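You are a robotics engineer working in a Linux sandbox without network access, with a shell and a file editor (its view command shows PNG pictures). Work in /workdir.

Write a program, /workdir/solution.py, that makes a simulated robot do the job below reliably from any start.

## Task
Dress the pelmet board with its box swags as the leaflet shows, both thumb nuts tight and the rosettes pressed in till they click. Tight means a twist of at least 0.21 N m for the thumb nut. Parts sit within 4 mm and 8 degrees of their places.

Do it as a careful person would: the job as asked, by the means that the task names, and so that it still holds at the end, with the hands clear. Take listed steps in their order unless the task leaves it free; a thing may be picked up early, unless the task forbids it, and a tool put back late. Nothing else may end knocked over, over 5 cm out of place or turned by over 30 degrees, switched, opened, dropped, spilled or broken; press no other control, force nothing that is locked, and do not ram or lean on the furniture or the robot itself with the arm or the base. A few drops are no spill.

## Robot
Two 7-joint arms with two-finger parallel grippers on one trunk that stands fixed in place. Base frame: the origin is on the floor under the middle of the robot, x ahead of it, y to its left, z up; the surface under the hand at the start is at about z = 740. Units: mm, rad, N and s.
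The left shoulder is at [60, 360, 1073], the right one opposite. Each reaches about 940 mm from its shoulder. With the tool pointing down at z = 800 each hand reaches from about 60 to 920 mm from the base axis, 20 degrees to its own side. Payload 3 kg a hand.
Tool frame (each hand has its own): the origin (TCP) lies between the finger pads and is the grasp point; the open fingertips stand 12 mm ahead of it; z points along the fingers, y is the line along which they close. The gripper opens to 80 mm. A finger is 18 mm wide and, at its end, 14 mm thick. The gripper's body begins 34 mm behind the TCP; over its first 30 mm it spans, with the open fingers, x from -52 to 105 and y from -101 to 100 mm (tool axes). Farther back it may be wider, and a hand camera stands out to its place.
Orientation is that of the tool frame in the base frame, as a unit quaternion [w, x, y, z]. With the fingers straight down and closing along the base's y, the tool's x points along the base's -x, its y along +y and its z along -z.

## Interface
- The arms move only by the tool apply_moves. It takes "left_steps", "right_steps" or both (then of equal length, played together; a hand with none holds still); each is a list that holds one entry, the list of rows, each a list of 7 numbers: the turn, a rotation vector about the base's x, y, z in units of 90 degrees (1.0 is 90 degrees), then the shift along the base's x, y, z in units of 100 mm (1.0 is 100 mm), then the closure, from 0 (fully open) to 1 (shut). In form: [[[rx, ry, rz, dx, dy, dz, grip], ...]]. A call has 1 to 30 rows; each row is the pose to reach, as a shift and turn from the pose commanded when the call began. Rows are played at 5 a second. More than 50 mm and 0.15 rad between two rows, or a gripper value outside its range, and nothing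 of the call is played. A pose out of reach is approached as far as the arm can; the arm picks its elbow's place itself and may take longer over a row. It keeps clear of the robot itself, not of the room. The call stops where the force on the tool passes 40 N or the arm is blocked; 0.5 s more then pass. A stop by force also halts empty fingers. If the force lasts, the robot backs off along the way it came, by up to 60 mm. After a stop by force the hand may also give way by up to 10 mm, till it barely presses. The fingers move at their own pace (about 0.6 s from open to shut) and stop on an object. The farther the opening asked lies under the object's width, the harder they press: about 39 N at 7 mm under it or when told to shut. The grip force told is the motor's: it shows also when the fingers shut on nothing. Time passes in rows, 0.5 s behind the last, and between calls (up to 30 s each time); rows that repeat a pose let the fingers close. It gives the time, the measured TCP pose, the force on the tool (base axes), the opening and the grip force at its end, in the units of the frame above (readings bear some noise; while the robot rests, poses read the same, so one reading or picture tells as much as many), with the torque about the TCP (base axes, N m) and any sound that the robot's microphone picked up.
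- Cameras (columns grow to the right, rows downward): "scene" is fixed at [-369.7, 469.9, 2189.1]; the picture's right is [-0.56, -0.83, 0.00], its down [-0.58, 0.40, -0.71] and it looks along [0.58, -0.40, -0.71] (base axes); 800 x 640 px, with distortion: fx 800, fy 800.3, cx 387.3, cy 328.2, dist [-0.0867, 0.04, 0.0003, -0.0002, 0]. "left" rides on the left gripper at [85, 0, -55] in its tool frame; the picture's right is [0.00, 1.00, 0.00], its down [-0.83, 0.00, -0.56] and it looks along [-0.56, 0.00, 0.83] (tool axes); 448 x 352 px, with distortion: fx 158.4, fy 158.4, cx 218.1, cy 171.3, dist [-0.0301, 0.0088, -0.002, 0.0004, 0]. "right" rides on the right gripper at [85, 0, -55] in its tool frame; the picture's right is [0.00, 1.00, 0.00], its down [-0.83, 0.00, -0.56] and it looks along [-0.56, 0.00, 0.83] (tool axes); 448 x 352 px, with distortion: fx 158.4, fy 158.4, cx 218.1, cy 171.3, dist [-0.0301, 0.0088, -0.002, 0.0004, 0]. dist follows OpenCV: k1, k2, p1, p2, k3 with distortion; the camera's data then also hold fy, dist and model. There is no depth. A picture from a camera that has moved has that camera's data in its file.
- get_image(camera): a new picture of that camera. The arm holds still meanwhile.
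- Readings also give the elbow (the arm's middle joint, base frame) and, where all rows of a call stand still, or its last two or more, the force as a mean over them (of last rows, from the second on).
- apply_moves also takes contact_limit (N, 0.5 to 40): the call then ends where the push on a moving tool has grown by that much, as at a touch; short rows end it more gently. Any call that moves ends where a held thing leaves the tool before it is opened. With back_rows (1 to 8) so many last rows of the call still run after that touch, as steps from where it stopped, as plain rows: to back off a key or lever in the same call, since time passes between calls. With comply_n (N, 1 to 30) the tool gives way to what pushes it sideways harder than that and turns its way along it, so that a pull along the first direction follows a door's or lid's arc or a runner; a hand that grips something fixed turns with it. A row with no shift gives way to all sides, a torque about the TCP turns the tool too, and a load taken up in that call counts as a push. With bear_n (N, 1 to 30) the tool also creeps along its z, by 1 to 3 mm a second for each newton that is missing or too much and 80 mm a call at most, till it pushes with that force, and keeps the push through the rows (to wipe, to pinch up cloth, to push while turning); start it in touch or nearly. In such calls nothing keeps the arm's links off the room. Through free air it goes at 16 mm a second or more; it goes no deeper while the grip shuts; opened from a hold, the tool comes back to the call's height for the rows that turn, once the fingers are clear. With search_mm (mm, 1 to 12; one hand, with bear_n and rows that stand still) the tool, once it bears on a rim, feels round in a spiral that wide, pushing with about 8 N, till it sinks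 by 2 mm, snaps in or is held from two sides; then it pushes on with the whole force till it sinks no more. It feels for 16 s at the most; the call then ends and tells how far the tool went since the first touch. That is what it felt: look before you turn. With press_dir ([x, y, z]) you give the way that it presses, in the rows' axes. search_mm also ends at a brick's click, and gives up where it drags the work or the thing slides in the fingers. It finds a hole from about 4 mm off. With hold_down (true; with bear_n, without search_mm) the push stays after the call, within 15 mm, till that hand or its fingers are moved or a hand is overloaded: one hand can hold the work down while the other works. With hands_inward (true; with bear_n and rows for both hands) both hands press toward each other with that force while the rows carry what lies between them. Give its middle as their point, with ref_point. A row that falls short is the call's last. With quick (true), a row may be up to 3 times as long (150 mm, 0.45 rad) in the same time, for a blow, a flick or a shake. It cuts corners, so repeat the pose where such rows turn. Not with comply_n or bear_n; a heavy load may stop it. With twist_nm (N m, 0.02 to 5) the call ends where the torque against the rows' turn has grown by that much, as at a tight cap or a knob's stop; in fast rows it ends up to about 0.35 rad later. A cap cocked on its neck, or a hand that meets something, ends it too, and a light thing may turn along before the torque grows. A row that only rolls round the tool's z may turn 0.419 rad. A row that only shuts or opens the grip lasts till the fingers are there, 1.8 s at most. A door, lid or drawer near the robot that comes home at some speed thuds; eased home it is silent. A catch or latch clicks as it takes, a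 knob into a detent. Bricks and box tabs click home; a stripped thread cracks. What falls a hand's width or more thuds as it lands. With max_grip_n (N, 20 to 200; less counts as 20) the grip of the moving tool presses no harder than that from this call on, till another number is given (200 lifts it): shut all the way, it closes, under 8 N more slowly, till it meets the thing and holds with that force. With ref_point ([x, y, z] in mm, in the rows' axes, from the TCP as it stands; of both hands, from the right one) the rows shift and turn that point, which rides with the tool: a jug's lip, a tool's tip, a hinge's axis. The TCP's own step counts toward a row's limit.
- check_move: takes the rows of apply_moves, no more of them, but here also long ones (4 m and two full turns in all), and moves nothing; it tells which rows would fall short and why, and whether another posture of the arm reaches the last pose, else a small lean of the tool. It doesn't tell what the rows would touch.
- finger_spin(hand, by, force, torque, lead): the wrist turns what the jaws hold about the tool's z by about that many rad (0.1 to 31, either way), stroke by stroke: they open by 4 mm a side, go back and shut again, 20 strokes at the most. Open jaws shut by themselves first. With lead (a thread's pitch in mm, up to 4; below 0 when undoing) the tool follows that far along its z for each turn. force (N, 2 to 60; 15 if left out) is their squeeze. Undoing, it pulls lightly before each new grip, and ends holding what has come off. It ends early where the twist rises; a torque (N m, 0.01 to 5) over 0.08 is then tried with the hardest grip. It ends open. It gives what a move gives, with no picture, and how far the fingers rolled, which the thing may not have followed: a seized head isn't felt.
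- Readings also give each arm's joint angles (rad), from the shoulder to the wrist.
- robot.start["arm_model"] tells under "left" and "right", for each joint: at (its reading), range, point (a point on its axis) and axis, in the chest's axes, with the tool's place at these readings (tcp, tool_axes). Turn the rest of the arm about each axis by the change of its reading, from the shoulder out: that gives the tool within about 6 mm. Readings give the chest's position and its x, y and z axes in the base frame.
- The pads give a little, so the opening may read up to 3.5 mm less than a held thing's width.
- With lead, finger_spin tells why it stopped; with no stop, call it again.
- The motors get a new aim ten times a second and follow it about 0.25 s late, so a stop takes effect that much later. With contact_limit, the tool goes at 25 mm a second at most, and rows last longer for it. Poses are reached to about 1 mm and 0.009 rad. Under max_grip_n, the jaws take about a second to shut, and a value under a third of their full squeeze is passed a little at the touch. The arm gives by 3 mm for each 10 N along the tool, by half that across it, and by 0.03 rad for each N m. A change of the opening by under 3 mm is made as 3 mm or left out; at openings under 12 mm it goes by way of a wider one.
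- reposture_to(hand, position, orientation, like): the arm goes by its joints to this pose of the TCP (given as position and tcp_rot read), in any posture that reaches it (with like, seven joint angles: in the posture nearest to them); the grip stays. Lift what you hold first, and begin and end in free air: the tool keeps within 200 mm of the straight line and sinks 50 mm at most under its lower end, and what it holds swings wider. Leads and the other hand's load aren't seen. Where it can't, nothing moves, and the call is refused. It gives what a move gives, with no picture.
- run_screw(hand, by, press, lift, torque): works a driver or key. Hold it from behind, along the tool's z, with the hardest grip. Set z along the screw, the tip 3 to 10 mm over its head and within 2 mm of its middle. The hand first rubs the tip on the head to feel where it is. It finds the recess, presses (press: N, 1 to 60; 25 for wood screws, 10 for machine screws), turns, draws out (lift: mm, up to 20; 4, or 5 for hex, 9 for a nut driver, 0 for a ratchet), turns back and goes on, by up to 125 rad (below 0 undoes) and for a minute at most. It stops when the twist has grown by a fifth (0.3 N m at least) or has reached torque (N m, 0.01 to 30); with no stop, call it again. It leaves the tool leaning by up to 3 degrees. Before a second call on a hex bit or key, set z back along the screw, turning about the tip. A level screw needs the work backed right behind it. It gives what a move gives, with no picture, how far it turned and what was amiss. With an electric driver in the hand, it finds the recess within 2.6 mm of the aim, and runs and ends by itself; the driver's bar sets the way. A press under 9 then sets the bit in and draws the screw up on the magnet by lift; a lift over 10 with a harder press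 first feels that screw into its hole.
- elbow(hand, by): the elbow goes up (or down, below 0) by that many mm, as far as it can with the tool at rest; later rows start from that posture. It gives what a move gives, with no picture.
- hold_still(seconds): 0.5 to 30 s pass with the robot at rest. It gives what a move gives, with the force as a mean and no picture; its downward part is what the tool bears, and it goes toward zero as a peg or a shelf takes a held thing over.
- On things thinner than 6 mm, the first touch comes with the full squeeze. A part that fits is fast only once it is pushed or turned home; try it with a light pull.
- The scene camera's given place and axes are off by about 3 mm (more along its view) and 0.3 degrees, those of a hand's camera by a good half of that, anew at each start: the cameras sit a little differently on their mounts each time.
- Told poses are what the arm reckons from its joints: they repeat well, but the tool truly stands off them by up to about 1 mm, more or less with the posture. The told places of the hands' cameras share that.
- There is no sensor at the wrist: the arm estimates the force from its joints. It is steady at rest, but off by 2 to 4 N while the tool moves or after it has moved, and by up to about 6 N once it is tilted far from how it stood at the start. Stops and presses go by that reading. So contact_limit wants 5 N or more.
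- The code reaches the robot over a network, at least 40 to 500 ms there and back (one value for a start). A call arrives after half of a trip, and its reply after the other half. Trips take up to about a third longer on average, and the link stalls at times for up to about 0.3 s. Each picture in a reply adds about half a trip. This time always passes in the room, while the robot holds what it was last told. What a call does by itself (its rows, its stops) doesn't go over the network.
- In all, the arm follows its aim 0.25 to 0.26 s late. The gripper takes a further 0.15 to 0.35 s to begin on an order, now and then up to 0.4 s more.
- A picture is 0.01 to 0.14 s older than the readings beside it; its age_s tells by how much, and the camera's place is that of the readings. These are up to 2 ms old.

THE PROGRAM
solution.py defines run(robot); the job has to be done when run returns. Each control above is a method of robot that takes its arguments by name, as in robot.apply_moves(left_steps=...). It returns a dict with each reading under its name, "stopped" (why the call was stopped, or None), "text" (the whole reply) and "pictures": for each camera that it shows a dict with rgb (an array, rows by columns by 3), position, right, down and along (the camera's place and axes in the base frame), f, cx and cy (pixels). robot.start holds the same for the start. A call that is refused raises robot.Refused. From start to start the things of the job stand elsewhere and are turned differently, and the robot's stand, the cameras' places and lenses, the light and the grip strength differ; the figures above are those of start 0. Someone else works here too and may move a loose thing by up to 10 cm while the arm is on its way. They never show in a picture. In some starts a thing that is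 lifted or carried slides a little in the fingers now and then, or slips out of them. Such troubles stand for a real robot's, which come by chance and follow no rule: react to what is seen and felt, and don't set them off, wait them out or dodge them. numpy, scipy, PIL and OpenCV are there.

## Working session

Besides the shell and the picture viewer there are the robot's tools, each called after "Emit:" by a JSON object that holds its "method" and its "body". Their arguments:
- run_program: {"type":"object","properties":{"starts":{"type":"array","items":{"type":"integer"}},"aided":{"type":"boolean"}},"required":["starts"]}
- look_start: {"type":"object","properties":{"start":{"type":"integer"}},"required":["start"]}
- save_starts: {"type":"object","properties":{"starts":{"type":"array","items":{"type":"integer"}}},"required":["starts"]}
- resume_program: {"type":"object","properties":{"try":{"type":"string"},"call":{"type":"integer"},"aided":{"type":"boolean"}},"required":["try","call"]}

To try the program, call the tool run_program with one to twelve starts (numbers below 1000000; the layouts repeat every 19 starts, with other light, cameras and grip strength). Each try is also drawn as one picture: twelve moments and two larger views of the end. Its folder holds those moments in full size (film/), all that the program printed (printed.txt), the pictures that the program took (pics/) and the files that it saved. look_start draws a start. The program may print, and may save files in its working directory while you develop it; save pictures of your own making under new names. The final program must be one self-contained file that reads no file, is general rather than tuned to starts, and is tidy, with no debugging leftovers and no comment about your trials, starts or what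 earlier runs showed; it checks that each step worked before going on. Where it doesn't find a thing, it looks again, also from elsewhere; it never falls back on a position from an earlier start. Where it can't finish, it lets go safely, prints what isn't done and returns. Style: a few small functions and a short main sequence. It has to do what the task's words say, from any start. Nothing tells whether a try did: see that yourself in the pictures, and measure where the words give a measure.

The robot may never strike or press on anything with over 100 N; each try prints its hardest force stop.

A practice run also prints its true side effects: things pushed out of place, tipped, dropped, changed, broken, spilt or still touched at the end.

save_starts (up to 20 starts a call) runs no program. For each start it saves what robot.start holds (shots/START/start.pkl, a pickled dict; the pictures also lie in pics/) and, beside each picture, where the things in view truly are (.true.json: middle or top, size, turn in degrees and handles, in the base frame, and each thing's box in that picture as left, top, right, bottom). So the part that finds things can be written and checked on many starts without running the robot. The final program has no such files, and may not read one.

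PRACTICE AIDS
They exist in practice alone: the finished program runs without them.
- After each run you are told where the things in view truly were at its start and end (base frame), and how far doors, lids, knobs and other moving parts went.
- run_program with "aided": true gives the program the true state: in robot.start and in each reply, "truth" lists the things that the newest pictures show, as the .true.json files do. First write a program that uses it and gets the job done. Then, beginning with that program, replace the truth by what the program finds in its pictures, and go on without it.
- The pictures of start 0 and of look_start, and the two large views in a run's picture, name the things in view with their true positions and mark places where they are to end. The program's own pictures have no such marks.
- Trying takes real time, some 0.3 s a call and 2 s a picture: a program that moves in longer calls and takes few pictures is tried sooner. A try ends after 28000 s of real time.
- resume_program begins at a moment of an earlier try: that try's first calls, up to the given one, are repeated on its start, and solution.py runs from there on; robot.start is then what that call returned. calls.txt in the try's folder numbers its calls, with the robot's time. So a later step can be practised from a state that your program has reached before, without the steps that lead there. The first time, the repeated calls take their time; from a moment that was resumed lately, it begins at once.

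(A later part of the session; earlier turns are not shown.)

```bash
cd /workdir && cat src/p4.py src/p5.py
```

```text
# ---------------------------------------------------------------- the bench

TRIES = 4
TABLE_LOOKOUTS = [(-130, 0), (-130, 110), (-130, -110), (-60, 0)]

Grip = namedtuple('Grip', 'arm tool width loose', defaults=[False])    # tool: its pose in the frame of the part


def rack_lookouts(*sides):
    return [(x, side * y) for x, y in ((-60, 400), (-130, 330), (-40, 520)) for side in sides]


class Bench:
    """Both arms, what is known of the things on the bench, and the search for stored parts."""

    def __init__(self, robot):
        self.sounds = []
        self.arms = [Arm(robot, name, self.sounds) for name in ('right', 'left')]
        self.board, self.racks, self.placed = None, [], []

    def local(self, T):
        return (inv(self.board) @ T)[:3, 3]

    def count(self, kind):
        return sum(other is kind for other, _ in self.placed)

    def clicked(self):
        return any('snap' in sound for sound in self.sounds)

    def other(self, arm):
        return self.arms[arm is self.arms[0]]

    def obstacles(self, parts=()):
        """The solids of the bench, of the parts in place and of further parts, each a kind and a pose."""
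        return [carry(self.board, solid) for solid in FIXTURES] + self.racks + bodies([*self.placed, *parts])

    def for_both(self, tool, width=0):
        return [Grip(arm, tool, width) for arm in self.arms]

    def choose(self, grips, *places):
        """The first of the nearer arm's grips that reaches all places easily. The other arm makes way."""
        def effort(grip):
            return (max(EASY_REACH, *(grip.arm.stretch(T @ grip.tool) for T in places)),
                    max(norm(T[:3, 3] - grip.arm.shoulder) for T in places))

        grip = min(grips, key=effort)
        self.other(grip.arm).park()
        return grip

    def look_from(self, place):
        arm = self.choose(self.for_both(DOWN), place).arm
        arm.open()
        arm.travel(place @ DOWN)
        return arm.look()

    def first_views(self):
        yield from [arm.view() for arm in self.arms]
        for yaw in (0, -45, 45, -90, 90):
            yield self.look_from(pose(yaw=yaw) @ pose(520, 0, SAFE_Z + 140))

    def find_board(self):
        """Finds the long red strip from afar, then the row of pegs behind it."""
        level = pose(z=LEDGE_Z + STRIP.rest)
        for view in self.first_views():
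            strip = search(view, STRIP.shape[:1], level, (-200, 900), (-900, 900), np.arange(-90, 90, 3), cell=5)[0]
            if strip.shares[0] < 0.7:
                continue
            near = at_height(strip.pose, LEDGE_Z)
            if near[:2, 0] @ near[:2, 3] < 0:
                near = near @ pose(-26, yaw=180)
            for x in (30, -30):
                view = self.look_from(near @ pose(x, 0, 130))
                pegs = search(view, peg_shape(PEG_YS), near, (-40, 260), (-160, 160), np.arange(-30, 31))[0]
                if pegs.shares.mean() > 0.7:
                    self.board = pegs.pose
                    return
        raise Trouble('the board is not to be seen')

    def look_out(self, x, y):
        return self.look_from(self.board @ pose(x, y, 150 if abs(y) > 250 else 110))

    def spot(self, kind, view, y):
        """Poses of the stored parts of a kind that a view from that far along the board shows."""
        area = ((-260, -25), (y - 300, y + 300)) if abs(y) < 250 else ((-300, 150), np.sign(y) * np.r_[250, 700])
        fits = search(view, kind.shape, raised(self.board, kind.rest), *area, kind.yaws)
        found = [part.pose for part in fits if is_a(kind, view, part)][:1 if kind is STRIP else 2]
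        self.racks += [carry(part, solid) for part in found for solid in kind.rack]
        return found

    def find(self, kind, lookouts, count=1):
        """Poses of the stored parts of a kind; looks from one place after another till it sees enough."""
        found = []
        for x, y in lookouts:
            found = max(self.spot(kind, self.look_out(x, y), y), found, key=len)
            if len(found) >= count:
                break
        if not found:
            raise Lost(f'no {kind.name} is to be seen')
        return found[:count]


def bodies(parts):
    return [carry(T, solid) for kind, T in parts for solid in kind.body]


def is_a(kind, view, part):
    """Whether a fit is good. From above, a tail looks much like the bell, and wood much like brass."""
    outline, (rim, *marks) = kind.shape[0], part.shares
    if kind is BELL and fit(view, TAILS[1].shape, part.pose, LYING).shares[0] > rim:
        return False
    if outline.colour == 'gold' and view.tint(carry(part.pose, [0.7 * outline.points]), 'gilt').mean() < 0.5:
        return False
    if kind is STRIP or kind is STANDING_NUT:
        return rim > 0.5
    return rim > 0.45 and rim + (np.mean(marks) - 0.1 if kind is ROSETTE else min(marks)) > 1.15


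def home_in(arm, kind, part, stand):
    """Looks at a part from close by (stand: the tool's pose in its frame) till it is seen to lie still."""
    arm.travel(part @ stand)
    for _ in range(TRIES):
        view = arm.look()
        close = fit(view, kind.shape, part, LYING)
        if not is_a(kind, view, close):
            break
        if distance(close.pose, part) < 4:
            return close.pose
        part = close.pose
        arm.creep(part @ stand)
    raise Lost(f'the {kind.name} is not where it was')


def check_placed(arm, kind, seat):
    """Rises from a part that it has let go, and sees whether that sits in its place."""
    arm.move(raised(arm.tool, 45), stride=15)
    placed = fit(arm.look(), kind.shape, seat, SEATED)
    if placed.shares[:3].mean() < 0.45 or distance(placed.pose, seat) > 3:
        raise Trouble(f'the {kind.name} does not sit in its place')


# ---------------------------------------------------------------- a part in the hand

SLIDES = [pose()] + [slide for side in SIDES for slide in (
    pose(pitch=6 * side), pose(5 * side), pose(z=5 * side), pose(pitch=12 * side), pose(yaw=6 * side))]


class Load:
    """Grips a part from close by. It then knows how that lies in the fingers, and the way it has come."""

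    def __init__(self, kind, part, grip, touch=False):
        self.kind, self.origin, self.route, self.grip = kind, part, [], grip
        self.arm, self.held = grip.arm, inv(grip.tool)
        self.arm.open(grip.width + PLAY)
        self.arm.creep(raised(self.goal(part), 6 * touch), near=7 if grip.loose else 3)
        if touch:
            self.arm.sink(12, force=5)
        self.held[::2, 3] = (inv(self.arm.tool) @ part)[::2, 3]
        self.arm.open(0)
        self.arm.load = self
        if not self.in_fingers():
            self.release(PLAY)
            self.arm.move(self.arm.tool @ pose(z=-WAY_IN), stride=15)
            raise Lost(f'the fingers missed the {kind.name}')

    def in_fingers(self):
        width, opening = self.grip.width, self.arm.opening
        if self.grip.loose:
            return opening > 1
        return (width / 3 if self.kind is ROSETTE else 0.75 * width - 4) < opening < width + 8

    def squeezed(self):
        """The part as it is in the fingers: the soft rosette gives."""
        squash = min(self.arm.opening / self.grip.width, 1) if self.kind is ROSETTE else 1
        change = inv(self.held) @ np.diag([1, squash, 1, 1]) @ self.held
        return self.kind._replace(shape=moved(change, self.kind.shape), body=[carry(change, solid) for solid in self.kind.body])

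    def goal(self, place):
        """The tool's pose that brings the part to a place."""
        return place @ inv(self.held)

    def carry(self, *places, **options):
        """Takes the part along a route, the first leg slowly."""
        for place in places:
            self.arm.move(self.goal(place), stride=35 if self.route else 5, **options)
            self.route.append(place)

    def swing(self, place):
        """Turns the part over in free air, from where there is no straight way back."""
        self.arm.swing(self.goal(place))
        self.origin, self.route = None, [place]

    def release(self, play=9):
        self.arm.load = None
        self.arm.open(max(self.grip.width, self.arm.opening) + play)

    def set_down(self, place):
        self.arm.move(raised(self.goal(place), 16), stride=10, contact_limit=10)
        self.let_go()

    def let_go(self):
        self.arm.sink(29)
        self.release()
        self.arm.move(self.arm.tool @ pose(z=-30), stride=15)

    def put_back(self, board):
        """Takes the part back the way it came, or else lays it where the table is bare."""
        if not self.in_fingers():
            return self.release()
        for place in reversed(self.route):
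            self.arm.move(self.goal(place), stride=25)
        if self.origin is not None:
            return self.set_down(self.origin)
        over = board @ pose(-130, 80 * self.arm.side, 280) @ DOWN
        if self.kind.cloth is not None or not self.arm.reaches(over):
            over = board @ pose(-70, 530 * self.arm.side, 280, yaw=65 * self.arm.side) @ pose(pitch=-35) @ DOWN
        self.arm.swing(over)
        with suppress(Trouble):
            self.arm.creep(at_height(over, board[2, 3] + TABLE_Z + 20))
        self.release()
        self.arm.move(self.arm.tool @ pose(z=-30), stride=15)

    def measure(self, view):
        """Sees how the part lies in the fingers now. A hint of a slide is trusted less than the grip."""
        tool, shape, fits = self.arm.tool, moved(self.held, self.squeezed().shape), []
        for slide in SLIDES if self.in_fingers() else ():
            fits.append(fit(view, shape, tool @ slide, HELD))
            best = max(fits, key=lambda found: found.shares.sum())
            rim, *marks = best.shares
            if rim > 0.4 and rim + max(marks) > 1.3 or rim + sum(marks) > (1.35 if self.kind is ROSETTE else 1.75):
                slide = norm(carry(best.pose, shape[0].points) - carry(tool, shape[0].points), axis=1).max()
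                if slide < 2.5 and self.kind is not STRIP:
                    best = fit(view, shape, tool, FIRM)
                self.held = inv(tool) @ best.pose @ self.held
                return
        raise Trouble(f'the {self.kind.name} is no longer as it was gripped')

    def height_over(self, seat, span):
        """Of the higher one of two points a span to either side of the origin."""
        return carry(inv(seat) @ self.arm.tool @ self.held, box([0], (-span, span)))[:, 2].max()

    def put_on(self, locate, engage, span=0):
        """Measures part and seat from the route's end and lowers the part, which engages that far over its seat."""
        arm = self.arm
        for _ in range(TRIES):
            view = arm.look()
            self.measure(view)
            seat = locate(view)
            arm.move(raised(self.goal(seat), engage + 8), stride=10, contact_limit=10)
            arm.move(raised(self.goal(seat), engage + 3), stride=3)
            arm.settle(raised(self.goal(seat), engage + 3), 4 + 1.5 * span)
            if self.lower(seat, engage, span):
                return seat
            arm.move(raised(self.goal(seat), engage + 12), stride=5)
            arm.move(self.goal(self.route[-1]), stride=15)
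        raise Trouble(f'the {self.kind.name} does not go on')

    def lower(self, seat, engage, span):
        """Lowers the part, feeling round for the way where it rests on a rim. Returns whether it went on."""
        level = engage - 7 if self.kind is STRIP else -3
        self.arm.sink(self.height_over(seat, 0) - level, force=11)
        if self.kind is not STRIP and self.height_over(seat, 0) > 3.5:
            self.arm.bear(8, search_mm=3)
        if span:
            self.measure(self.arm.look())
        return self.height_over(seat, span) < max(level, 0) + 3.5


# ---------------------------------------------------------------- fallen parts

SWING_Z = SAFE_Z + 150    # parts are turned over at this height
OPEN_X = -140             # midway between the drapes and the table's edge
EDGE_X = -180             # nothing is drawn nearer to that edge
WAYS_OUT = box((0, -25, -50, -80, -120), (0, -45, 45, -100, 100, -160, 160), (3, 22))


def sight(view, kind, parts, racks=()):
    """A view with its clues to a part, given the other parts and the racks that are known."""
    return view, clues(view, kind, bodies(parts), racks)


def close_stands(bench, spot, obstacles):
    """Places for a look at a spot from the front and from either side, as low as the hand can safely go."""
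    for aside in (0, -120, 120):
        way_down = bench.board @ [pose(min(spot[0], -120), spot[1] + aside, z) for z in range(130, -130, -20)]
        free = (clearance(hand(80), way_down @ DOWN, obstacles) > 14) & (way_down[:, 2, 3] > bench.board[2, 3] + spot[2] + 50)
        yield way_down[max(np.cumprod(free).sum() - 2, 0)]


def find_fallen(bench, kind, side):
    """Looks along the whole bench for a part that may lie any way. Returns its pose, the sights and all other parts."""
    views, parts = [], [*bench.placed, (LEAFLET, bench.board)]
    taken = [kind.name] + [other.name for other, _ in parts]
    for y in (400, 110, -110, -400):
        views.append(bench.look_out(-130 if abs(y) < 250 else -100, y))
        stored = (STRIP, NUT) if abs(y) < 250 else (SWAG, BELL, TAILS[np.sign(y)], ROSETTE)
        parts += [(other, T) for other in stored if other.name not in taken or side * y < -250 or other is ROSETTE
                  for T in bench.spot(other, views[-1], y)]
    sights = [sight(view, kind, parts, bench.racks) for view in views]
    spots = carry(bench.board, box(range(-240, 120, 10), range(-620, 620, 10), np.arange(TABLE_Z, 50, 10)))
    part, _ = match(sights, kind, guesses(sights, kind, spots), bench.obstacles(parts))
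    for stand in close_stands(bench, bench.local(part @ pose(*middle(kind))), bench.obstacles([*parts, (kind, part)])):
        with suppress(Trouble):
            sights.append(sight(bench.look_from(stand), kind, parts, bench.racks))
    part, quality = match(sights, kind, np.r_[turns(kind, part), guesses(sights, kind, spots)], bench.obstacles(parts))
    if quality < 0.22:
        raise Trouble(f'the {kind.name} is not to be found on the bench')
    return part, sights, parts


def way_in(part, route, grip):
    """Where the tool goes, from high up to just before the grip."""
    return [route[2] @ grip.tool] + [T @ grip.tool @ pose(z=-WAY_IN) for T in (route[1], part)]


def way_out(bench, kind, part, grip, obstacles, margin, wish=(0, 0, 10)):
    """A route that draws a part out of its corner, much as wished, and then lifts it clear of everything; or None."""
    tool, to_edge = part @ grip.tool, min(EDGE_X - bench.local(part @ pose(*middle(kind)))[0], 0)
    if not grip.arm.reaches(tool @ pose(z=-WAY_IN), tool):
        return None
    outs = sorted(WAYS_OUT[WAYS_OUT[:, 0] >= to_edge], key=lambda out: norm(out - wish)) @ bench.board[:3, :3].T
    outs, backs = np.repeat(outs, 2, 0), np.outer([-20, -8] * len(outs), tool[:3, 2])
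    ways = np.tile(part, (len(outs), 18, 1, 1))
    ways[..., :3, 3] += backs[:, None] + outs[:, None] * np.minimum(np.arange(18) / 7, 1)[:, None]
    ways[:, 8:, 2, 3] += np.arange(20, 250, 25)
    room = clearance(kind.body, ways.reshape(-1, 4, 4), obstacles).reshape(len(ways), -1)
    for way in ways[(room.min(1) > -5) & (room[:, 8:].min(1) > 10)]:
        if clearance(hand(grip.width), way @ grip.tool, obstacles).min() > margin:
            route = [way[0], way[7], raised(way[7], SWING_Z - (way[7] @ grip.tool)[2, 3])]
            if grip.arm.reaches(*way_in(part, route, grip), tool):
                return route


def meeting(*grips):
    """A pose of the part at which both arms reach their grips, coming down from either side; or None."""
    right, left = [grip.tool for grip in sorted(grips, key=lambda grip: grip.arm.side)]
    half = np.arccos(np.clip(left[:3, 2] @ right[:3, 2], -1, 1)) / 2
    ways = [(0, -side * np.sin(half), -np.cos(half)) for side in SIDES] + [(0, 0, 0.01)]
    for pitch in (-20, -45, 5) if half > 0.4 else ():
        turn = Rotation.align_vectors(ways, [left[:3, 2], right[:3, 2], right[:3, 0] + 0.9 * left[:3, 0]])[0]
        place = pose(610, 0, SWING_Z, pitch=pitch) @ framed((0, 0, 0), turn.as_matrix().T) @ pose(*-(left + right)[:3, 3] / 2)
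        if all(grip.arm.reaches(place @ grip.tool @ pose(z=-130), place @ grip.tool) for grip in grips):
            return place


def plan(bench, kind, part, goals, obstacles):
    """Grips that lead to one of the goal grips, by turns of either arm, and the way out for the first of them."""
    def room(beside):
        return clearance(hand(widths), tools, [carry(beside.tool, solid) for solid in hand(beside.width)])

    def best(arm, merits, count):
        return [Grip(arm, tools[i], widths[i]) for i in np.argsort(-merits)[:count] if merits[i] > 0]

    def chains(margin):
        yield from ([goal] for goal in goals if clearance(hand(goal.width), (part @ goal.tool)[None], obstacles) > margin)
        picks = (free > margin) * (upright > 0.3) * (free.clip(None, 10) + 10 * upright + 6 * firm)
        for goal in goals:
            yield from ([pick, goal] for pick in best(bench.other(goal.arm), (picks + room(goal)) * (picks * (room(goal) - 6) > 0), 12))
        for goal in goals:
            for pick in best(goal.arm, picks, 12):
                between = (np.minimum(room(goal), room(pick)) - 6) * firm * (widths + 20)
                yield from ([pick, grip, goal] for grip in best(bench.other(goal.arm), between, 6))

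    tools, widths, firm = square_grips(kind)
    free, upright = clearance(hand(widths), part @ tools, obstacles), -(part @ tools)[:, 2, 2]
    for margin in (4, 1):
        for chain in chains(margin):
            if chain[0].arm.reaches(part @ chain[0].tool) and all(meeting(*pair) is not None for pair in pairwise(chain)):
                if route := way_out(bench, kind, part, chain[0], obstacles, margin):
                    return chain, route
    x, y, _ = bench.local(part @ pose(*middle(kind)))
    into_the_open = OPEN_X - x, (y.clip(-150, 150) if abs(y) < 420 else np.sign(y) * 540) - y, 10
    nearer_first = sorted(bench.arms, key=lambda arm: norm(part[:3, 3] - arm.shoulder))
    for (tool, width), arm in product(loose_grips(kind, part, obstacles), nearer_first):
        if route := way_out(bench, kind, part, Grip(arm, tool, width, True), obstacles, 1, into_the_open):
            return [Grip(arm, tool, width, True)], route
    raise Trouble(f'the {kind.name} lies out of reach')


def refit(view, kind, part, pivot):
    """The pose of a part that may have swung in the fingers, or the given one if the view does not show that."""
    random = np.random.default_rng()
    swung = np.array([pivot @ pose(pitch=angle) @ inv(pivot) @ part for angle in random.normal(0, (0, 15) * 30)])
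    fits = [fit(view, kind.shape, seed, SHAKY) for seed in [part, *jolt(swung, kind.shape[0].points.mean(0), 9, random)]]
    best = max(fits, key=lambda found: found.shares.sum() - norm(gap(part, found.pose)[1]) / 50)
    best = fit(view, kind.shape, best.pose, SHAKY)
    return best.pose if is_a(kind, view, best) else part


def hand_over(load, grip):
    """Passes a part to the other hand."""
    place, giver = meeting(load.grip, grip), load.arm
    load.swing(place)
    grip.arm.open()
    grip.arm.swing(place @ grip.tool @ pose(z=-130))
    try:
        grip.arm.move(place @ grip.tool @ pose(z=-WAY_IN), stride=15, contact_limit=15)
        if grip.tool[2, 2] < -0.8:
            place = refit(grip.arm.look(), load.squeezed(), place, giver.tool)
        grip.arm.creep(place @ grip.tool @ pose(z=-WAY_IN))
        taken = Load(load.kind, place, grip)
        taken.origin = None
        load.release()
    finally:
        idle = grip.arm if giver.load else giver
        idle.open()
        idle.move(idle.tool @ pose(z=-130), stride=15)
        idle.park()
    return taken


def retrieve(bench, kind, goals, place):
    """Takes up a fallen part, passes it from hand to hand till one of the goal grips has it, and brings it to a place."""
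    part, sights, parts = find_fallen(bench, kind, np.sign(round(bench.local(place)[1])))
    over = at_height(place @ pose(-90), SWING_Z)
    goals = [goal for goal in goals if goal.arm.reaches(over @ goal.tool, place @ goal.tool)] or [bench.choose(goals, place)]
    (pick, *further), route = plan(bench, kind, part, goals, bench.obstacles(parts))
    arm = pick.arm
    bench.other(arm).park()
    arm.open()
    arm.rise()
    way = way_in(part, route, pick)
    arm.swing(way[0])
    try:
        for goal in way[1:]:
            arm.move(goal, stride=15, contact_limit=15)
        sights = sights[-2:] + [sight(arm.look(), kind, parts, bench.racks)]
        load = Load(kind, recheck(kind, part, sights), pick)
    except Trouble:
        for goal in reversed(way):
            arm.move(goal, stride=15)
        raise
    load.carry(*route[:2 if pick.loose else 3], contact_limit=20)
    if pick.loose:
        load.let_go()
        raise Trouble(f'the {kind.name} had to be drawn out of a corner')
    for grip in further:
        load = hand_over(load, grip)
    load.swing(over)
    load.carry(place)
    return load
```

```bash
cd /workdir && cat src/p6.py
```

```text
# ---------------------------------------------------------------- the steps

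FRONT_X = -125        # the strip is gripped with its holes this far before the pegs
NUT_ROW_X = -195      # nuts that lie in its way wait this far before the pegs
THREAD_LEAD, THREAD_RUN = 1.25, 7.3
NUT_GRIP, NUT_WIDTH = pose(z=2.3) @ DOWN, 29
TIGHT = 0.4           # N m


def plate_grips(bench, kind):
    """Across the plate's depth, beside the stud that stands behind a swag; or leaning, for a long reach."""
    plate = kind.shape[0].points
    centre, (depth, length, _) = plate[:, 0].mean(), np.ptp(plate, axis=0)
    aside = 24 if kind is SWAG else 0
    grips = [Grip(arm, pose(centre, aside * arm.side, 5, yaw=-90 * arm.side) @ DOWN, depth) for arm in bench.arms]
    if kind is BELL:
        grips += bench.for_both(pose(centre + 4, 0, 6, yaw=180, pitch=-25) @ DOWN, length)
    return grips


def unrack(bench, kind, lookouts, seat):
    """Takes a swag, tail or bell off its rack and along the front of the board, no higher than it has to go."""
    part, = bench.find(kind, lookouts)
    grip = bench.choose(plate_grips(bench, kind), part, seat)
    part = home_in(grip.arm, kind, part, raised(grip.tool, 45))
    load, side = Load(kind, part, grip), np.sign(bench.local(part)[1])
    if kind is BELL:
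        route = [part @ pose(-80, 0, 25), seat @ pose(-70, 0, 10)]
    elif kind is SWAG:
        route = [part @ pose(-6, y * side, 25) for y in (0, -190)]
    else:
        route = [part @ pose(-52, 0, 25)]
    load.carry(raised(part, 22), *route)
    return load


def hang(bench, kind, y, lookouts):
    """Hangs a swag, tail or bell on the two pegs around y."""
    def locate(view):
        pegs = fit(view, peg_shape([peg for peg in PEG_YS if abs(peg - y) < 40]), bench.board, FIXED)
        return (pegs.pose if pegs.shares.max() > 0.6 else bench.board) @ pose(0, y, PLATE_SEAT)

    seat = bench.board @ pose(0, y, PLATE_SEAT)
    before = seat @ pose(-42, 0, 26)
    try:
        load = unrack(bench, kind, lookouts, seat)
        load.carry(before)
    except Lost:
        load = retrieve(bench, kind, plate_grips(bench, kind), before)
    seat = load.put_on(locate, engage=11, span=18)
    load.release()
    check_placed(load.arm, kind, seat)
    bench.placed.append((kind, seat))


def see_nut(arm, nut, stand):
    """Which way up a nut lies (None if it leans on something), and its pose."""
    for kind in NUT, UPTURNED_NUT:
        with suppress(Lost):
            return kind, home_in(arm, kind, nut, stand)
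    if arm.look().tint(carry(nut, [0.5 * NUT_DISC.points]), 'gilt').mean() < 0.3:
        raise Lost('the thumb nut is not where it was')
    return None, nut


def grip_nut(bench, nut, place, near):
    """Grips a nut with the hand turned clear of everything; in a corner leaning, beside a batten by the upper rim."""
    def room(nuts, tool, shallow):
        way_down = [clearance(hand(80), raised(nuts @ tool @ pose(z=-WAY_IN), z), obstacles) for z in range(0, 240, 40)]
        return np.min([clearance(hand(NUT_WIDTH), nuts @ tool, obstacles) + 2 * shallow, *way_down], axis=0)

    arm, obstacles = bench.choose(bench.for_both(NUT_GRIP), nut, place).arm, bench.obstacles(near)[1:]
    for shallow, lean in product((False, True), (0, 12, 24)):
        tool = pose(z=6 * shallow + lean / 15 - 4.7, pitch=-lean) @ pose(z=7) @ DOWN
        nuts = bench.board @ pose(*bench.local(nut)) @ [pose(yaw=yaw) for yaw in sorted(range(-90, 91, 10), key=abs)]
        free = room(nuts, tool, shallow).clip(0, 8)
        if free.max() > 3:
            kind, nut = see_nut(arm, nuts[free.argmax()], tool @ pose(z=-WAY_IN))
            if room(nut[None], tool, shallow) > 1.5:
                return Load(kind or NUT, nut, Grip(arm, tool, NUT_WIDTH, loose=not kind), touch=shallow or not kind)
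    raise Trouble('the thumb nut lies out of reach')


def clear_nuts(bench, strip):
    """Moves the nuts out of the way of the strip, and of the hand that draws and grips it."""
    strip_y = bench.local(strip)[1]
    for _ in range(TRIES):
        nuts = bench.find(NUT, TABLE_LOOKOUTS, 2)
        blocking = [nut for nut in nuts if bench.local(nut)[0] < bench.local(strip)[0]
                    and (bench.local(nut)[0] > NUT_ROW_X + 12 or abs(bench.local(nut)[1] - strip_y) < 100)]
        if not blocking:
            return
        nut, y = blocking[0], bench.local(blocking[0])[1]
        near = [(STRIP, strip)] + [(NUT, other) for other in nuts if other is not nut]
        if abs(y) > 150 and not bench.placed:
            near += [(SWAG, swag) for swag in bench.find(SWAG, rack_lookouts(np.sign(y)))]
        places = [bench.board @ pose(NUT_ROW_X, strip_y + 125 * side, NUT.rest) for side in SIDES]
        place = min(places, key=lambda T: distance(T, nut) + 1000 * any(distance(T, other) < 60 for _, other in near))
        load = grip_nut(bench, nut, place, near)
        load.carry(raised(load.origin, 22), raised(place, 22))
        load.set_down(place)
    raise Trouble('the nuts stay in the way of the strip')


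def draw_forward(bench, strip):
    """Hooks the open fingers behind the strip and draws it along its battens."""
    arm, hook, *_ = bench.choose(bench.for_both(pose(13, 0, 9.4, pitch=-35) @ DOWN), strip)
    if bench.placed and clearance(hand(80), (strip @ pose(9, 0, 12) @ hook)[None], bodies(bench.placed)) < 2:
        raise Lost('the strip lies under the drapes')
    arm.open()
    strip = home_in(arm, STRIP, strip, pose(-50, 0, 65) @ DOWN)
    arm.move(strip @ pose(-25, 0, 20) @ hook, stride=20)
    arm.creep(strip @ pose(3, 0, 12) @ hook)
    arm.creep(strip @ pose(9) @ hook)
    end = bench.board @ pose(FRONT_X, bench.local(strip)[1], STRIP.rest)
    try:
        arm.move(end @ pose(5) @ hook, stride=4, contact_limit=20)
    finally:
        arm.move(arm.tool @ inv(hook) @ pose(3, 0, 20) @ hook, stride=10)
        arm.move(end @ pose(5, 0, 50) @ DOWN)


def level_strip(bench, strip):
    """Takes a strip that has tipped off its battens with a deep grip, and lays it back on them."""
    grip = strip_grip(bench)
    strip = home_in(grip.arm, STRIP, strip, pose(-12, 0, 40) @ grip.tool)
    load = Load(STRIP, strip, grip._replace(tool=raised(grip.tool, -9)))
    place = bench.board @ pose(FRONT_X, np.clip(bench.local(strip)[1], -30, 30), STRIP.rest)
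    load.carry(raised(strip, 18), raised(place, 18))
    load.set_down(place)


def free_strip(bench):
    """Brings the strip so far from the board that the hand can grip it under the hung parts."""
    for _ in range(TRIES):
        strip, = bench.find(STRIP, TABLE_LOOKOUTS)
        clear_nuts(bench, strip)
        short = bench.local(strip)[0] - FRONT_X
        if short < -4.5:
            level_strip(bench, strip)
        elif short > 3 or abs(heading(inv(bench.board) @ strip)) > 2.5:
            draw_forward(bench, strip)
        else:
            return strip
    raise Trouble('the strip does not come forward')


def strip_grip(bench):
    """Across the strip, off its middle so that the hand passes beside the bell."""
    grips = [Grip(arm, pose(-13, 60 * arm.side, 3.4, yaw=-90 * arm.side) @ DOWN, 52) for arm in bench.arms]
    return bench.choose(grips, bench.board @ pose(STUD_X, 0, STRIP_SEAT))


def survey(bench):
    """Finds the board, and measures it as the hand that will lay the strip on its studs sees it."""
    bench.find_board()
    arm, tool, *_ = strip_grip(bench)
    arm.travel(bench.board @ pose(-10, 0, 70) @ tool)
    pegs = fit(arm.look(), peg_shape(PEG_YS), bench.board, FIXED[:5] + (0.5,))
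    if np.sum(pegs.shares > 0.7) < 4:
        raise Trouble('the pegs are not to be seen')
    bench.board = pegs.pose


def lay_strip(bench):
    """Threads the strip onto both studs, aiming a little to either side after a miss, and lets it down."""
    seat = bench.board @ pose(STUD_X, 0, STRIP_SEAT)
    aims, before = (seat @ pose(y=y) for y in (0, -1, 1, 0)), seat @ pose(-20, 0, 42)
    try:
        strip, grip = free_strip(bench), strip_grip(bench)
        strip = home_in(grip.arm, STRIP, strip, pose(-12, 0, 40) @ grip.tool)
        load = Load(STRIP, strip, grip)
        load.carry(raised(strip, 22), strip @ pose(-8, 0, 35), seat @ pose(-160, 0, 42), before)
    except Lost:
        load = retrieve(bench, STRIP, [strip_grip(bench)], before)
    load.put_on(lambda view: next(aims), engage=26, span=STUD_Y)
    load.arm.sink(load.height_over(seat, 0) - 1, force=11)
    load.release()
    check_placed(load.arm, STRIP, seat)
    bench.placed.append((STRIP, seat))


def see_strip(bench, view):
    """The pose of the strip on its studs."""
    strip = fit(view, strip_shape(stud=13.5), bench.board @ pose(STUD_X, 0, STRIP_SEAT), FIXED[:5] + (0.3,))
    if strip.shares[0] < 0.4:
        raise Trouble('the strip is not to be seen on the board')
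    return strip.pose


def topple_nut(bench):
    """Pushes a nut that stands on its rim over onto its hub, if there is room for that. Returns its pose."""
    nut, = bench.find(STANDING_NUT, TABLE_LOOKOUTS)
    start, end = stroke = np.array([bench.board @ pose(*bench.local(nut @ pose(x, 0, 17))) @ DOWN for x in (-28, 8)])
    if clearance(hand(0), stroke, bench.obstacles()).min() < 0:
        return nut
    arm = bench.choose(bench.for_both(DOWN), nut).arm
    arm.travel(raised(start, 30))
    arm.open(0)
    arm.creep(start)
    arm.creep(end)
    return bench.find(NUT, TABLE_LOOKOUTS)[0]


def loose_nuts(bench):
    """The nuts on the table, from the front. One that has fallen onto the strip comes first."""
    nuts, wanted = [], 2 - bench.count(NUT)
    with suppress(Lost):
        nuts = sorted(bench.find(NUT, TABLE_LOOKOUTS + rack_lookouts(1, -1), wanted), key=lambda T: bench.local(T)[0])
    for side in SIDES:
        if len(nuts) < wanted:
            view = bench.look_out(-20, side * STUD_Y)
            fits = search(view, NUT.shape, raised(bench.board, STRIP_SEAT + NUT_SEAT), (-30, 60), (-240, 240), [0])
            nuts[:0] = [nut.pose for nut in fits
                        if is_a(NUT, view, nut) and all(distance(nut.pose, T) > 20 for _, T in bench.placed)]
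    return nuts or [topple_nut(bench)]


def turn_over(bench, load):
    """Passes an upturned nut to the other hand, which takes it from the other face and crosswise."""
    load.kind, load.held = NUT, load.held @ pose(z=-15, pitch=180, yaw=90)
    load.grip = load.grip._replace(tool=inv(load.held))
    return hand_over(load, Grip(bench.other(load.arm), NUT_GRIP, NUT_WIDTH))


def take_nut(bench, place):
    """Brings a nut to a place over the board, by way of the bare table. There it mends an awkward grip."""
    for _ in range(TRIES):
        nut, *others = loose_nuts(bench)
        load = grip_nut(bench, nut, place, [(NUT, other) for other in others])
        _, y, z = bench.local(nut)
        bare = load.arm.outward(bench.board @ pose(-150, y.clip(-60, 60), NUT.rest))
        first, aloft = pose(*-22 * load.arm.tool[:3, 2]) @ load.origin, z > 0 or abs(y) > 200
        foot = at_height(first, place[2, 3]) if aloft else raised(bare, 22)
        load.carry(first, foot)
        if load.kind is UPTURNED_NUT:
            load.carry(at_height(foot, SWING_Z))
            turn_over(bench, load).put_back(bench.board)
        elif aloft or np.allclose(load.grip.tool, NUT_GRIP) and not load.grip.loose:
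            load.carry(at_height(foot, place[2, 3]), place)
            return load
        else:
            load.set_down(bare)
    raise Trouble('the thumb nut cannot be gripped squarely')


def set_nut(bench, side):
    """Slips a nut over the plain end of a stud."""
    start = pose(0, side * STUD_Y, NUT_SEAT + THREAD_RUN)
    load = take_nut(bench, bench.board @ pose(STUD_X, 0, STRIP_SEAT + 28) @ start)
    seat = load.put_on(lambda view: see_strip(bench, view) @ start, engage=6)
    load.release()
    check_placed(load.arm, NUT, seat)
    bench.placed.append((NUT, raised(seat, -THREAD_RUN)))


def tighten(bench, side):
    """Spins the nut down its stud, stroke by stroke, till the wrist feels it tight."""
    seat = bench.board @ pose(STUD_X, side * STUD_Y, STRIP_SEAT + NUT_SEAT)
    arm = bench.choose(bench.for_both(NUT_GRIP), seat).arm
    arm.open(46)
    arm.travel(raised(seat @ NUT_GRIP, 50))
    view = arm.look()
    nut = max((fit(view, NUT.shape, raised(seat, height), SEATED) for height in (0, THREAD_RUN)),
              key=lambda found: found.shares.mean())
    if not is_a(NUT, view, nut):
        raise Trouble('the thumb nut is not on its stud')
    axis = bench.board @ pose(*bench.local(nut.pose)) @ NUT_GRIP
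    arm.creep(axis)
    for _ in range(6):
        stopped = arm.call('finger_spin', hand=arm.name, by=31, lead=THREAD_LEAD, torque=TIGHT, force=15)
        arm.closure = 1 - arm.opening / 80
        if stopped:
            break
        arm.move(at_height(axis, arm.tool[2, 3]))
    check_placed(arm, NUT, seat)
    if 'torque' not in str(stopped):
        raise Trouble('the thumb nut does not get tight')


def set_rosette(bench, side):
    """Takes a rosette by its arm and sets its peg into a square hole of the strip."""
    socket = pose(SOCKET_X, side * SOCKET_Y, ROSETTE_SEAT)
    seat = bench.board @ pose(STUD_X, 0, STRIP_SEAT) @ socket
    before = seat @ pose(-10, -30 * side, 40)
    grips = [grip for lean in (0, -6) for grip in bench.for_both(pose(1.8, 0, -2.8, pitch=lean) @ pose(z=12) @ DOWN, 12.2)]
    try:
        part = max(bench.find(ROSETTE, rack_lookouts(-1, 1), 2 - bench.count(ROSETTE)), key=lambda T: distance(T, bench.board))
        grip = bench.choose(grips, part, seat)
        load = Load(ROSETTE, home_in(grip.arm, ROSETTE, part, raised(grip.tool, 50)), grip, touch=True)
        slant = [at_height(part @ pose(-way, -way * np.sign(bench.local(part)[1])), before[2, 3]) for way in (110, 170)]
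        load.carry(raised(part, 22), raised(part, 80), *slant, before @ pose(-115), before)
    except Lost:
        load = retrieve(bench, ROSETTE, bench.for_both(pose(-29, 0, 1) @ DOWN, 12.2), before)
    bench.sounds.clear()
    seat = load.put_on(lambda view: see_strip(bench, view) @ socket, engage=10)
    load.release()
    check_placed(load.arm, ROSETTE, seat)
    bench.placed.append((ROSETTE, seat))


def press_rosette(bench, side):
    """Presses on the rosette's arm with the shut fingertips, ever harder, till it clicks."""
    if bench.clicked():
        return
    seat = bench.board @ pose(STUD_X + SOCKET_X, side * SOCKET_Y, STRIP_SEAT + ROSETTE_SEAT)
    arm, tips, *_ = bench.choose(bench.for_both(pose(z=12) @ DOWN), seat)
    arm.travel(raised(seat @ tips, 30))
    arm.open(0)
    arm.creep(raised(seat @ tips, 7))
    arm.sink(10, force=5)
    for force in (12, 18, 27):
        if not bench.clicked():
            arm.bear(force)
    check_placed(arm, ROSETTE, seat)
    if not bench.clicked():
        raise Trouble('the rosette does not click in')


def attempt(step, bench, *arguments):
    """Does a step. Where that goes wrong, it puts down what is held and begins anew."""
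    for tries_left in reversed(range(2 * TRIES)):
        try:
            return step(bench, *arguments)
        except Trouble as trouble:
            print(f'{trouble}; {tries_left} more tries')
            for arm in bench.arms:
                if arm.load:
                    with suppress(Trouble):
                        arm.load.put_back(bench.board)
            if not tries_left:
                raise


STEPS = [('finding the board', survey),
         ('drawing the strip forward', free_strip),
         ('the left swag', hang, SWAG, SWAG_Y, rack_lookouts(1)),
         ('the right swag', hang, SWAG, -SWAG_Y, rack_lookouts(-1)),
         ('the bell', hang, BELL, 0, rack_lookouts(1, -1)),
         ('the left tail', hang, TAILS[1], TAIL_Y, rack_lookouts(1)),
         ('the right tail', hang, TAILS[-1], -TAIL_Y, rack_lookouts(-1)),
         ('the cover strip', lay_strip),
         ('the right thumb nut', set_nut, -1),
         ('tightening it', tighten, -1),
         ('the left thumb nut', set_nut, 1),
         ('tightening it', tighten, 1),
         ('the left rosette', set_rosette, 1),
         ('pressing it in', press_rosette, 1),
         ('the right rosette', set_rosette, -1),
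         ('pressing it in', press_rosette, -1)]


def run(robot):
    bench = Bench(robot)
    for number, (_, step, *arguments) in enumerate(STEPS):
        try:
            attempt(step, bench, *arguments)
        except (Trouble, robot.Refused) as trouble:
            print(f'Gave up: {trouble}. Not done:', ', '.join(name for name, *_ in STEPS[number:]))
            break
    for arm in bench.arms:
        with suppress(Trouble, robot.Refused):
            arm.park()
```

```bash
cd /workdir && awk 'length > 120 {print FILENAME":"FNR": "length}' src/*.py; cat dev/log.py; cat dev/sub.py; cat dev/f.sh; cat dev/rb.sh
```

```text
src/p1b.py:80: 131
src/p2c.py:83: 121
src/p2c.py:100: 121
src/p2c.py:111: 133
src/p2c.py:119: 139
src/p2d.py:40: 131
src/p2d.py:65: 121
src/p2d.py:78: 121
src/p3.py:27: 127
src/p4.py:177: 128
src/p5.py:20: 126
src/p5.py:75: 126
src/p5.py:89: 122
src/p5.py:92: 136
src/p5.py:102: 122
src/p5.py:118: 121
src/p5.py:147: 122
src/p5.py:150: 125
src/p6.py:288: 123
src/p6.py:290: 127


# ================= development logging (not part of the final program) =================
import pickle, sys
np.set_printoptions(suppress=True, precision=2, linewidth=200)
_LOG = open('log.txt', 'w', buffering=1)
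_print = print
def _log(*a): _print(*a, file=_LOG)
_S = {'n': 0, 'bench': None, 'calls': 0, 'truth': {}}
def _six(T): return np.r_[T[:3, 3], Rotation.from_matrix(T[:3, :3]).as_rotvec(degrees=True)]
def _loc(T):
    b = _S['bench']
    return _six(T if b is None or b.board is None else inv(b.board) @ T)
_call, _view, _fit, _attempt, _binit, _search = Arm.call, Arm.view, fit, attempt, Bench.__init__, search
def _Bench(self, robot):
    _binit(self, robot); _S['bench'] = self; _truth(self.arms[0], robot.start)
Bench.__init__ = _Bench
def call(self, control, **a):
    try: r = _call(self, control, **a); _S['calls'] += 1
    except self.robot.Refused as e: _log('!! refused', control, e); raise
    l = self.reply; who = sys._getframe(2).f_code.co_name
    q = l[self.name + '_joint angles']
    if q[3] > 3.0 or control == 'reposture_to' and sys._getframe(2).f_code.co_name == 'travel': _log(f"      q c{_S['calls']} {who}", np.array(q), _loc(self.tool)[:3])
    if r or l.get('heard') or control == 'finger_spin' or who in ('sink', 'open', 'bear', 'drag_out'):
        _log(f"  c{_S['calls']} t{l['clock']:.0f} {self.name[0]} {who}/{control[:6]}", _loc(self.tool @ DOWN), 'F', l[self.name + '_force'], 'o', self.opening, l.get('heard') or '', (r or '').replace('the force on the tool changed by as much as was asked', 'touch').replace('stopped in ', '').split(';')[0][:110], l.get('fingers rolled') or '')
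    return r
def _truth(self, l):
    for t in l.get('truth', []):
        old = _S['truth'].setdefault(t['name'], [])
        c = np.r_[t['centre'], t['yaw'], t['tilt']]
        if not any(norm(o[:3] - c[:3]) < 1.5 and abs(o[4] - c[4]) < 1.5 for o in old):
            old.append(c)
            if _S['calls'] > 1: _log('      TRUTH', t['name'], c, 'tool', self.tool[:3, 3])
Arm.call = call
def look(self):
    l = self.robot.get_image(camera=self.name); _S['calls'] += 1
    self.picture = l['pictures'][self.name]; old = self.tool
    self.tool = camera_pose(self.picture) @ self.mount
    if distance(old, self.tool) > 1.2: _log('      drift', _six(inv(old) @ self.tool))
    self.truth = l.get('truth'); _truth(self, l)
    return self.view()
Arm.look = look
def view(self):
    v = _view(self); _S['n'] += 1; v.n = _S['n']
    pickle.dump(dict(pic=self.picture, tool=self.tool, err=self.eye_error(), hand=self.name, opening=self.opening, board=_S['bench'].board, truth=getattr(self, 'truth', None)), open(f'v{v.n:03d}.pkl', 'wb'))
    return v
Arm.view = view
def fit(view, shape, guess, slack):
    f = _fit(view, shape, guess, slack); who = sys._getframe(1).f_code.co_name
    if who == 'refit': return f
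    if who == '<genexpr>': who = 'view' if shape is OPEN_PADS else 'onstud'
    if slack is FIRM: who = 'firm'
    if who not in ('search', 'view', 'is_a', 'firm'):
        _log(f"  c{_S['calls']} v{view.n} {who}", 'at', _loc(f.pose) if who not in ('measure', 'firm') else '', 'moved', _six(inv(guess) @ f.pose), f.shares)
        _S.setdefault('fits', []).append((view.n, who, [tuple(o) for o in shape], guess, slack, f.pose)); pickle.dump(_S['fits'], open('fits.pkl', 'wb'))
    return f
def search(view, shape, *a, **k):
    r = _search(view, shape, *a, **k)
    if sys._getframe(2).f_code.co_name != '<listcomp>': _log(f"  c{_S['calls']} v{view.n} search", ' | '.join(f'{_loc(f.pose)[[0, 1, 5]].round(1)} {f.shares.round(1)}' for f in r[:3]))
    return r
def attempt(step, bench, *a):
    _log('==', step.__name__, [getattr(x, 'name', x) for x in a[:2]], 'call', _S['calls'])
    r = _attempt(step, bench, *a)
    if step is survey: _log('   board', _six(bench.board), 'eye', [arm.eye_error() for arm in bench.arms])
    return r
def print(*a): _log('!!', *a); _print(f"c{_S['calls']}", *a)
_measure = Load.measure
def measure(self, view):
    _S.setdefault('held', []).append((view.n, self.kind.name, self.arm.name, self.held.copy(), self.arm.opening)); pickle.dump(_S['held'], open('held.pkl', 'wb'))
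    return _measure(self, view)
Load.measure = measure
import time
_find_fallen, _plan, _recheck, _match, _sight = find_fallen, plan, recheck, match, sight
def _desc(kind, T):
    L = inv(_S['bench'].board) @ T
    return f"centre {carry(L, middle(kind))[0].round(0)} up {L[2, :3].round(2)}"
def _true(kind, T):
    c = carry(T, middle(kind))[0]; ts = [t for arm in _S['bench'].arms for t in getattr(arm, 'truth', None) or [] if kind.name in t['name']]
    if not ts: return ''
    t = min(ts, key=lambda t: norm(t['centre'] - c))
    return f"TRUE {carry(inv(_S['bench'].board), t['centre'])[0].round(0)} tilt {t['tilt']} vs {np.degrees(np.arccos(T[2, 2])):.0f}"
def sight(view, kind, parts, *a):
    _S['parts'] = [(k.name, k.body, T) for k, T in parts]; return _sight(view, kind, parts, *a)
def match(sights, kind, poses, *a, **k):
    t = time.process_time(); T, q = _match(sights, kind, poses, *a, **k)
    _log(f"  c{_S['calls']} match v{[v.n for v, _ in sights]} q {q:.2f}", _desc(kind, T), _true(kind, T), ('moved %s' % _six(inv(poses[0]) @ T).round(1)) if len(poses) < 9 else '', f'{time.process_time() - t:.0f}s')
    _S.setdefault('matches', []).append(([v.n for v, _ in sights], kind.name, kind.body, None, T, poses[0], [np.int8(c[0] * 100) for _, c in sights], _S.get('parts'), [v.in_front for v, _ in sights])); pickle.dump(_S['matches'], open('matches.pkl', 'wb'))
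    return T, q
_refit = refit
def refit(view, kind, part, pivot):
    T = _refit(view, kind, part, pivot)
    _log(f"  c{_S['calls']} v{view.n} REFIT", _desc(kind, T), _true(kind, T), 'moved %s' % _six(inv(part) @ T).round(0)); return T
def recheck(kind, part, sights):
    T = _recheck(kind, part, sights)
    _log(f"  c{_S['calls']} match v{[v.n for v, _ in sights]} RE", _desc(kind, T), _true(kind, T), 'moved %s' % _six(inv(part) @ T).round(0))
    _S.setdefault('matches', []).append(([v.n for v, _ in sights], kind.name, kind.body, None, T, part, [np.int8(c[0] * 100) for _, c in sights], _S.get('parts'), [v.in_front for v, _ in sights])); pickle.dump(_S['matches'], open('matches.pkl', 'wb'))
    return T
def plan(bench, kind, part, goals, obstacles):
    t = time.process_time()
    _S.setdefault('plans', []).append((kind.name, kind.body, part, [(g.arm.name, g.tool, g.width) for g in goals], obstacles, bench.board, {k: bench.arms[0].robot.start[k] for k in bench.arms[0].robot.start if k != 'truth'})); pickle.dump(_S['plans'], open('plans.pkl', 'wb'))
    found = _plan(bench, kind, part, goals, obstacles)
    if not found: return _log('   PLAN none', f'{time.process_time() - t:.0f}s')
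    chain, route = found
    _log('   PLAN', [(g.arm.name[0] + 'L' * g.loose, g.tool[:3, 3].round(0).tolist(), g.tool[:3, 2].round(1).tolist(), round(g.width)) for g in chain], 'down', (part @ chain[0].tool)[:3, 2].round(2), 'out', (_S['bench'].local(route[1]) - _S['bench'].local(part)).round(0), f'{time.process_time() - t:.0f}s')
    return chain, route

_move0 = Arm.move
def _audit(self, goal, stride=40, **options):
    b = _S['bench']
    if b.board is not None and min(goal[2, 3], self.tool[2, 3]) < SAFE_Z + 20 and stride > 5 and 'contact_limit' not in options:
        sh, tu = gap(self.tool, goal); n = int(norm(sh) / 12) + 2; Ts = np.tile(self.tool, (n, 1, 1))
        for k, a in enumerate(np.linspace(0, 1, n)): Ts[k, :3, 3] += a * sh; Ts[k, :3, :3] = Rotation.from_rotvec(a * tu, degrees=True).as_matrix() @ self.tool[:3, :3]
        c = clearance(PALM, Ts, b.obstacles())
        if c.min() < 5: _log(f"   TIGHT c{_S['calls']} {sys._getframe(1).f_code.co_name}/{sys._getframe(2).f_code.co_name} {c.min():.0f} at", _loc(Ts[c.argmin()])[:3].round(0))
    return _move0(self, goal, stride, **options)
Arm.move = _audit
def _p(f): return '/workdir/' + (f if '.' in f else f'src/{f}.py')
def sub(f,a,b):
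    f=_p(f); s=open(f).read(); assert s.count(a)==1,(f,a,s.count(a)); open(f,'w').write(s.replace(a,b))
def between(f,a,b,new):
    f=_p(f); s=open(f).read(); assert s.count(a)==1,(f,a,s.count(a)); i=s.index(a); k=s.index(b,i) if b else len(s); open(f,'w').write(s[:i]+new+s[k:])
#!/bin/sh
sed -E 's/ +/ /g; s/\.0([],])/\1/g; s/\[ /[/g; s/\. / /g; s/match v\[[0-9, ]*, ([0-9]+)\]/m v\1/; s/stopped in row//; s/the force on the tool (passed its limit|changed by as much as was asked)/FORCE/; s/\(the readings.*stop\)//' | cut -c1-${1:-170}
#!/bin/sh
for s in $2; do echo "--- $s"; awk '/AGAIN/{p=1} p' /workdir/runs/$1_start$s/log.txt | grep -E "DROP|match.*([0-9], [0-9]+, [0-9]+, [0-9]+, [0-9]+, [0-9]+\])|PLAN|!!|row [0-9]|HELD" | grep -vE "sink/|bear/|!! the held|!!  ?stopped" | sed -E 's/ TRUE.*//; s/ [0-9]+s$//; s/centre //; s/ call [0-9]+//; s/HELD.*/HELD/; s/DROP [a-z ]*near/DROP/; s/ *c[0-9]+ match v\[[0-9, ]*, ([0-9]+)\]/ v\1/; s/\[[-0-9., ]*\], \[[-0-9., ]*\], //g; s/ down.*//; s/ *c([0-9]+) t[0-9]+ (.) [a-z_\/]* \[ *([-0-9]+)[.0-9]* +([-0-9]+)[.0-9]* +([-0-9]+).*(row [0-9]+).*/ c\1 \2 STOP \3 \4 \5 \6/; s/had to be drawn out of a corner/out/; s/the (tail|swag|bell|rosette|cover strip) //' | /workdir/dev/f.sh 70 | tr -d "'," | head -${3:-24} | tr '\n' ';'; echo; done
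```

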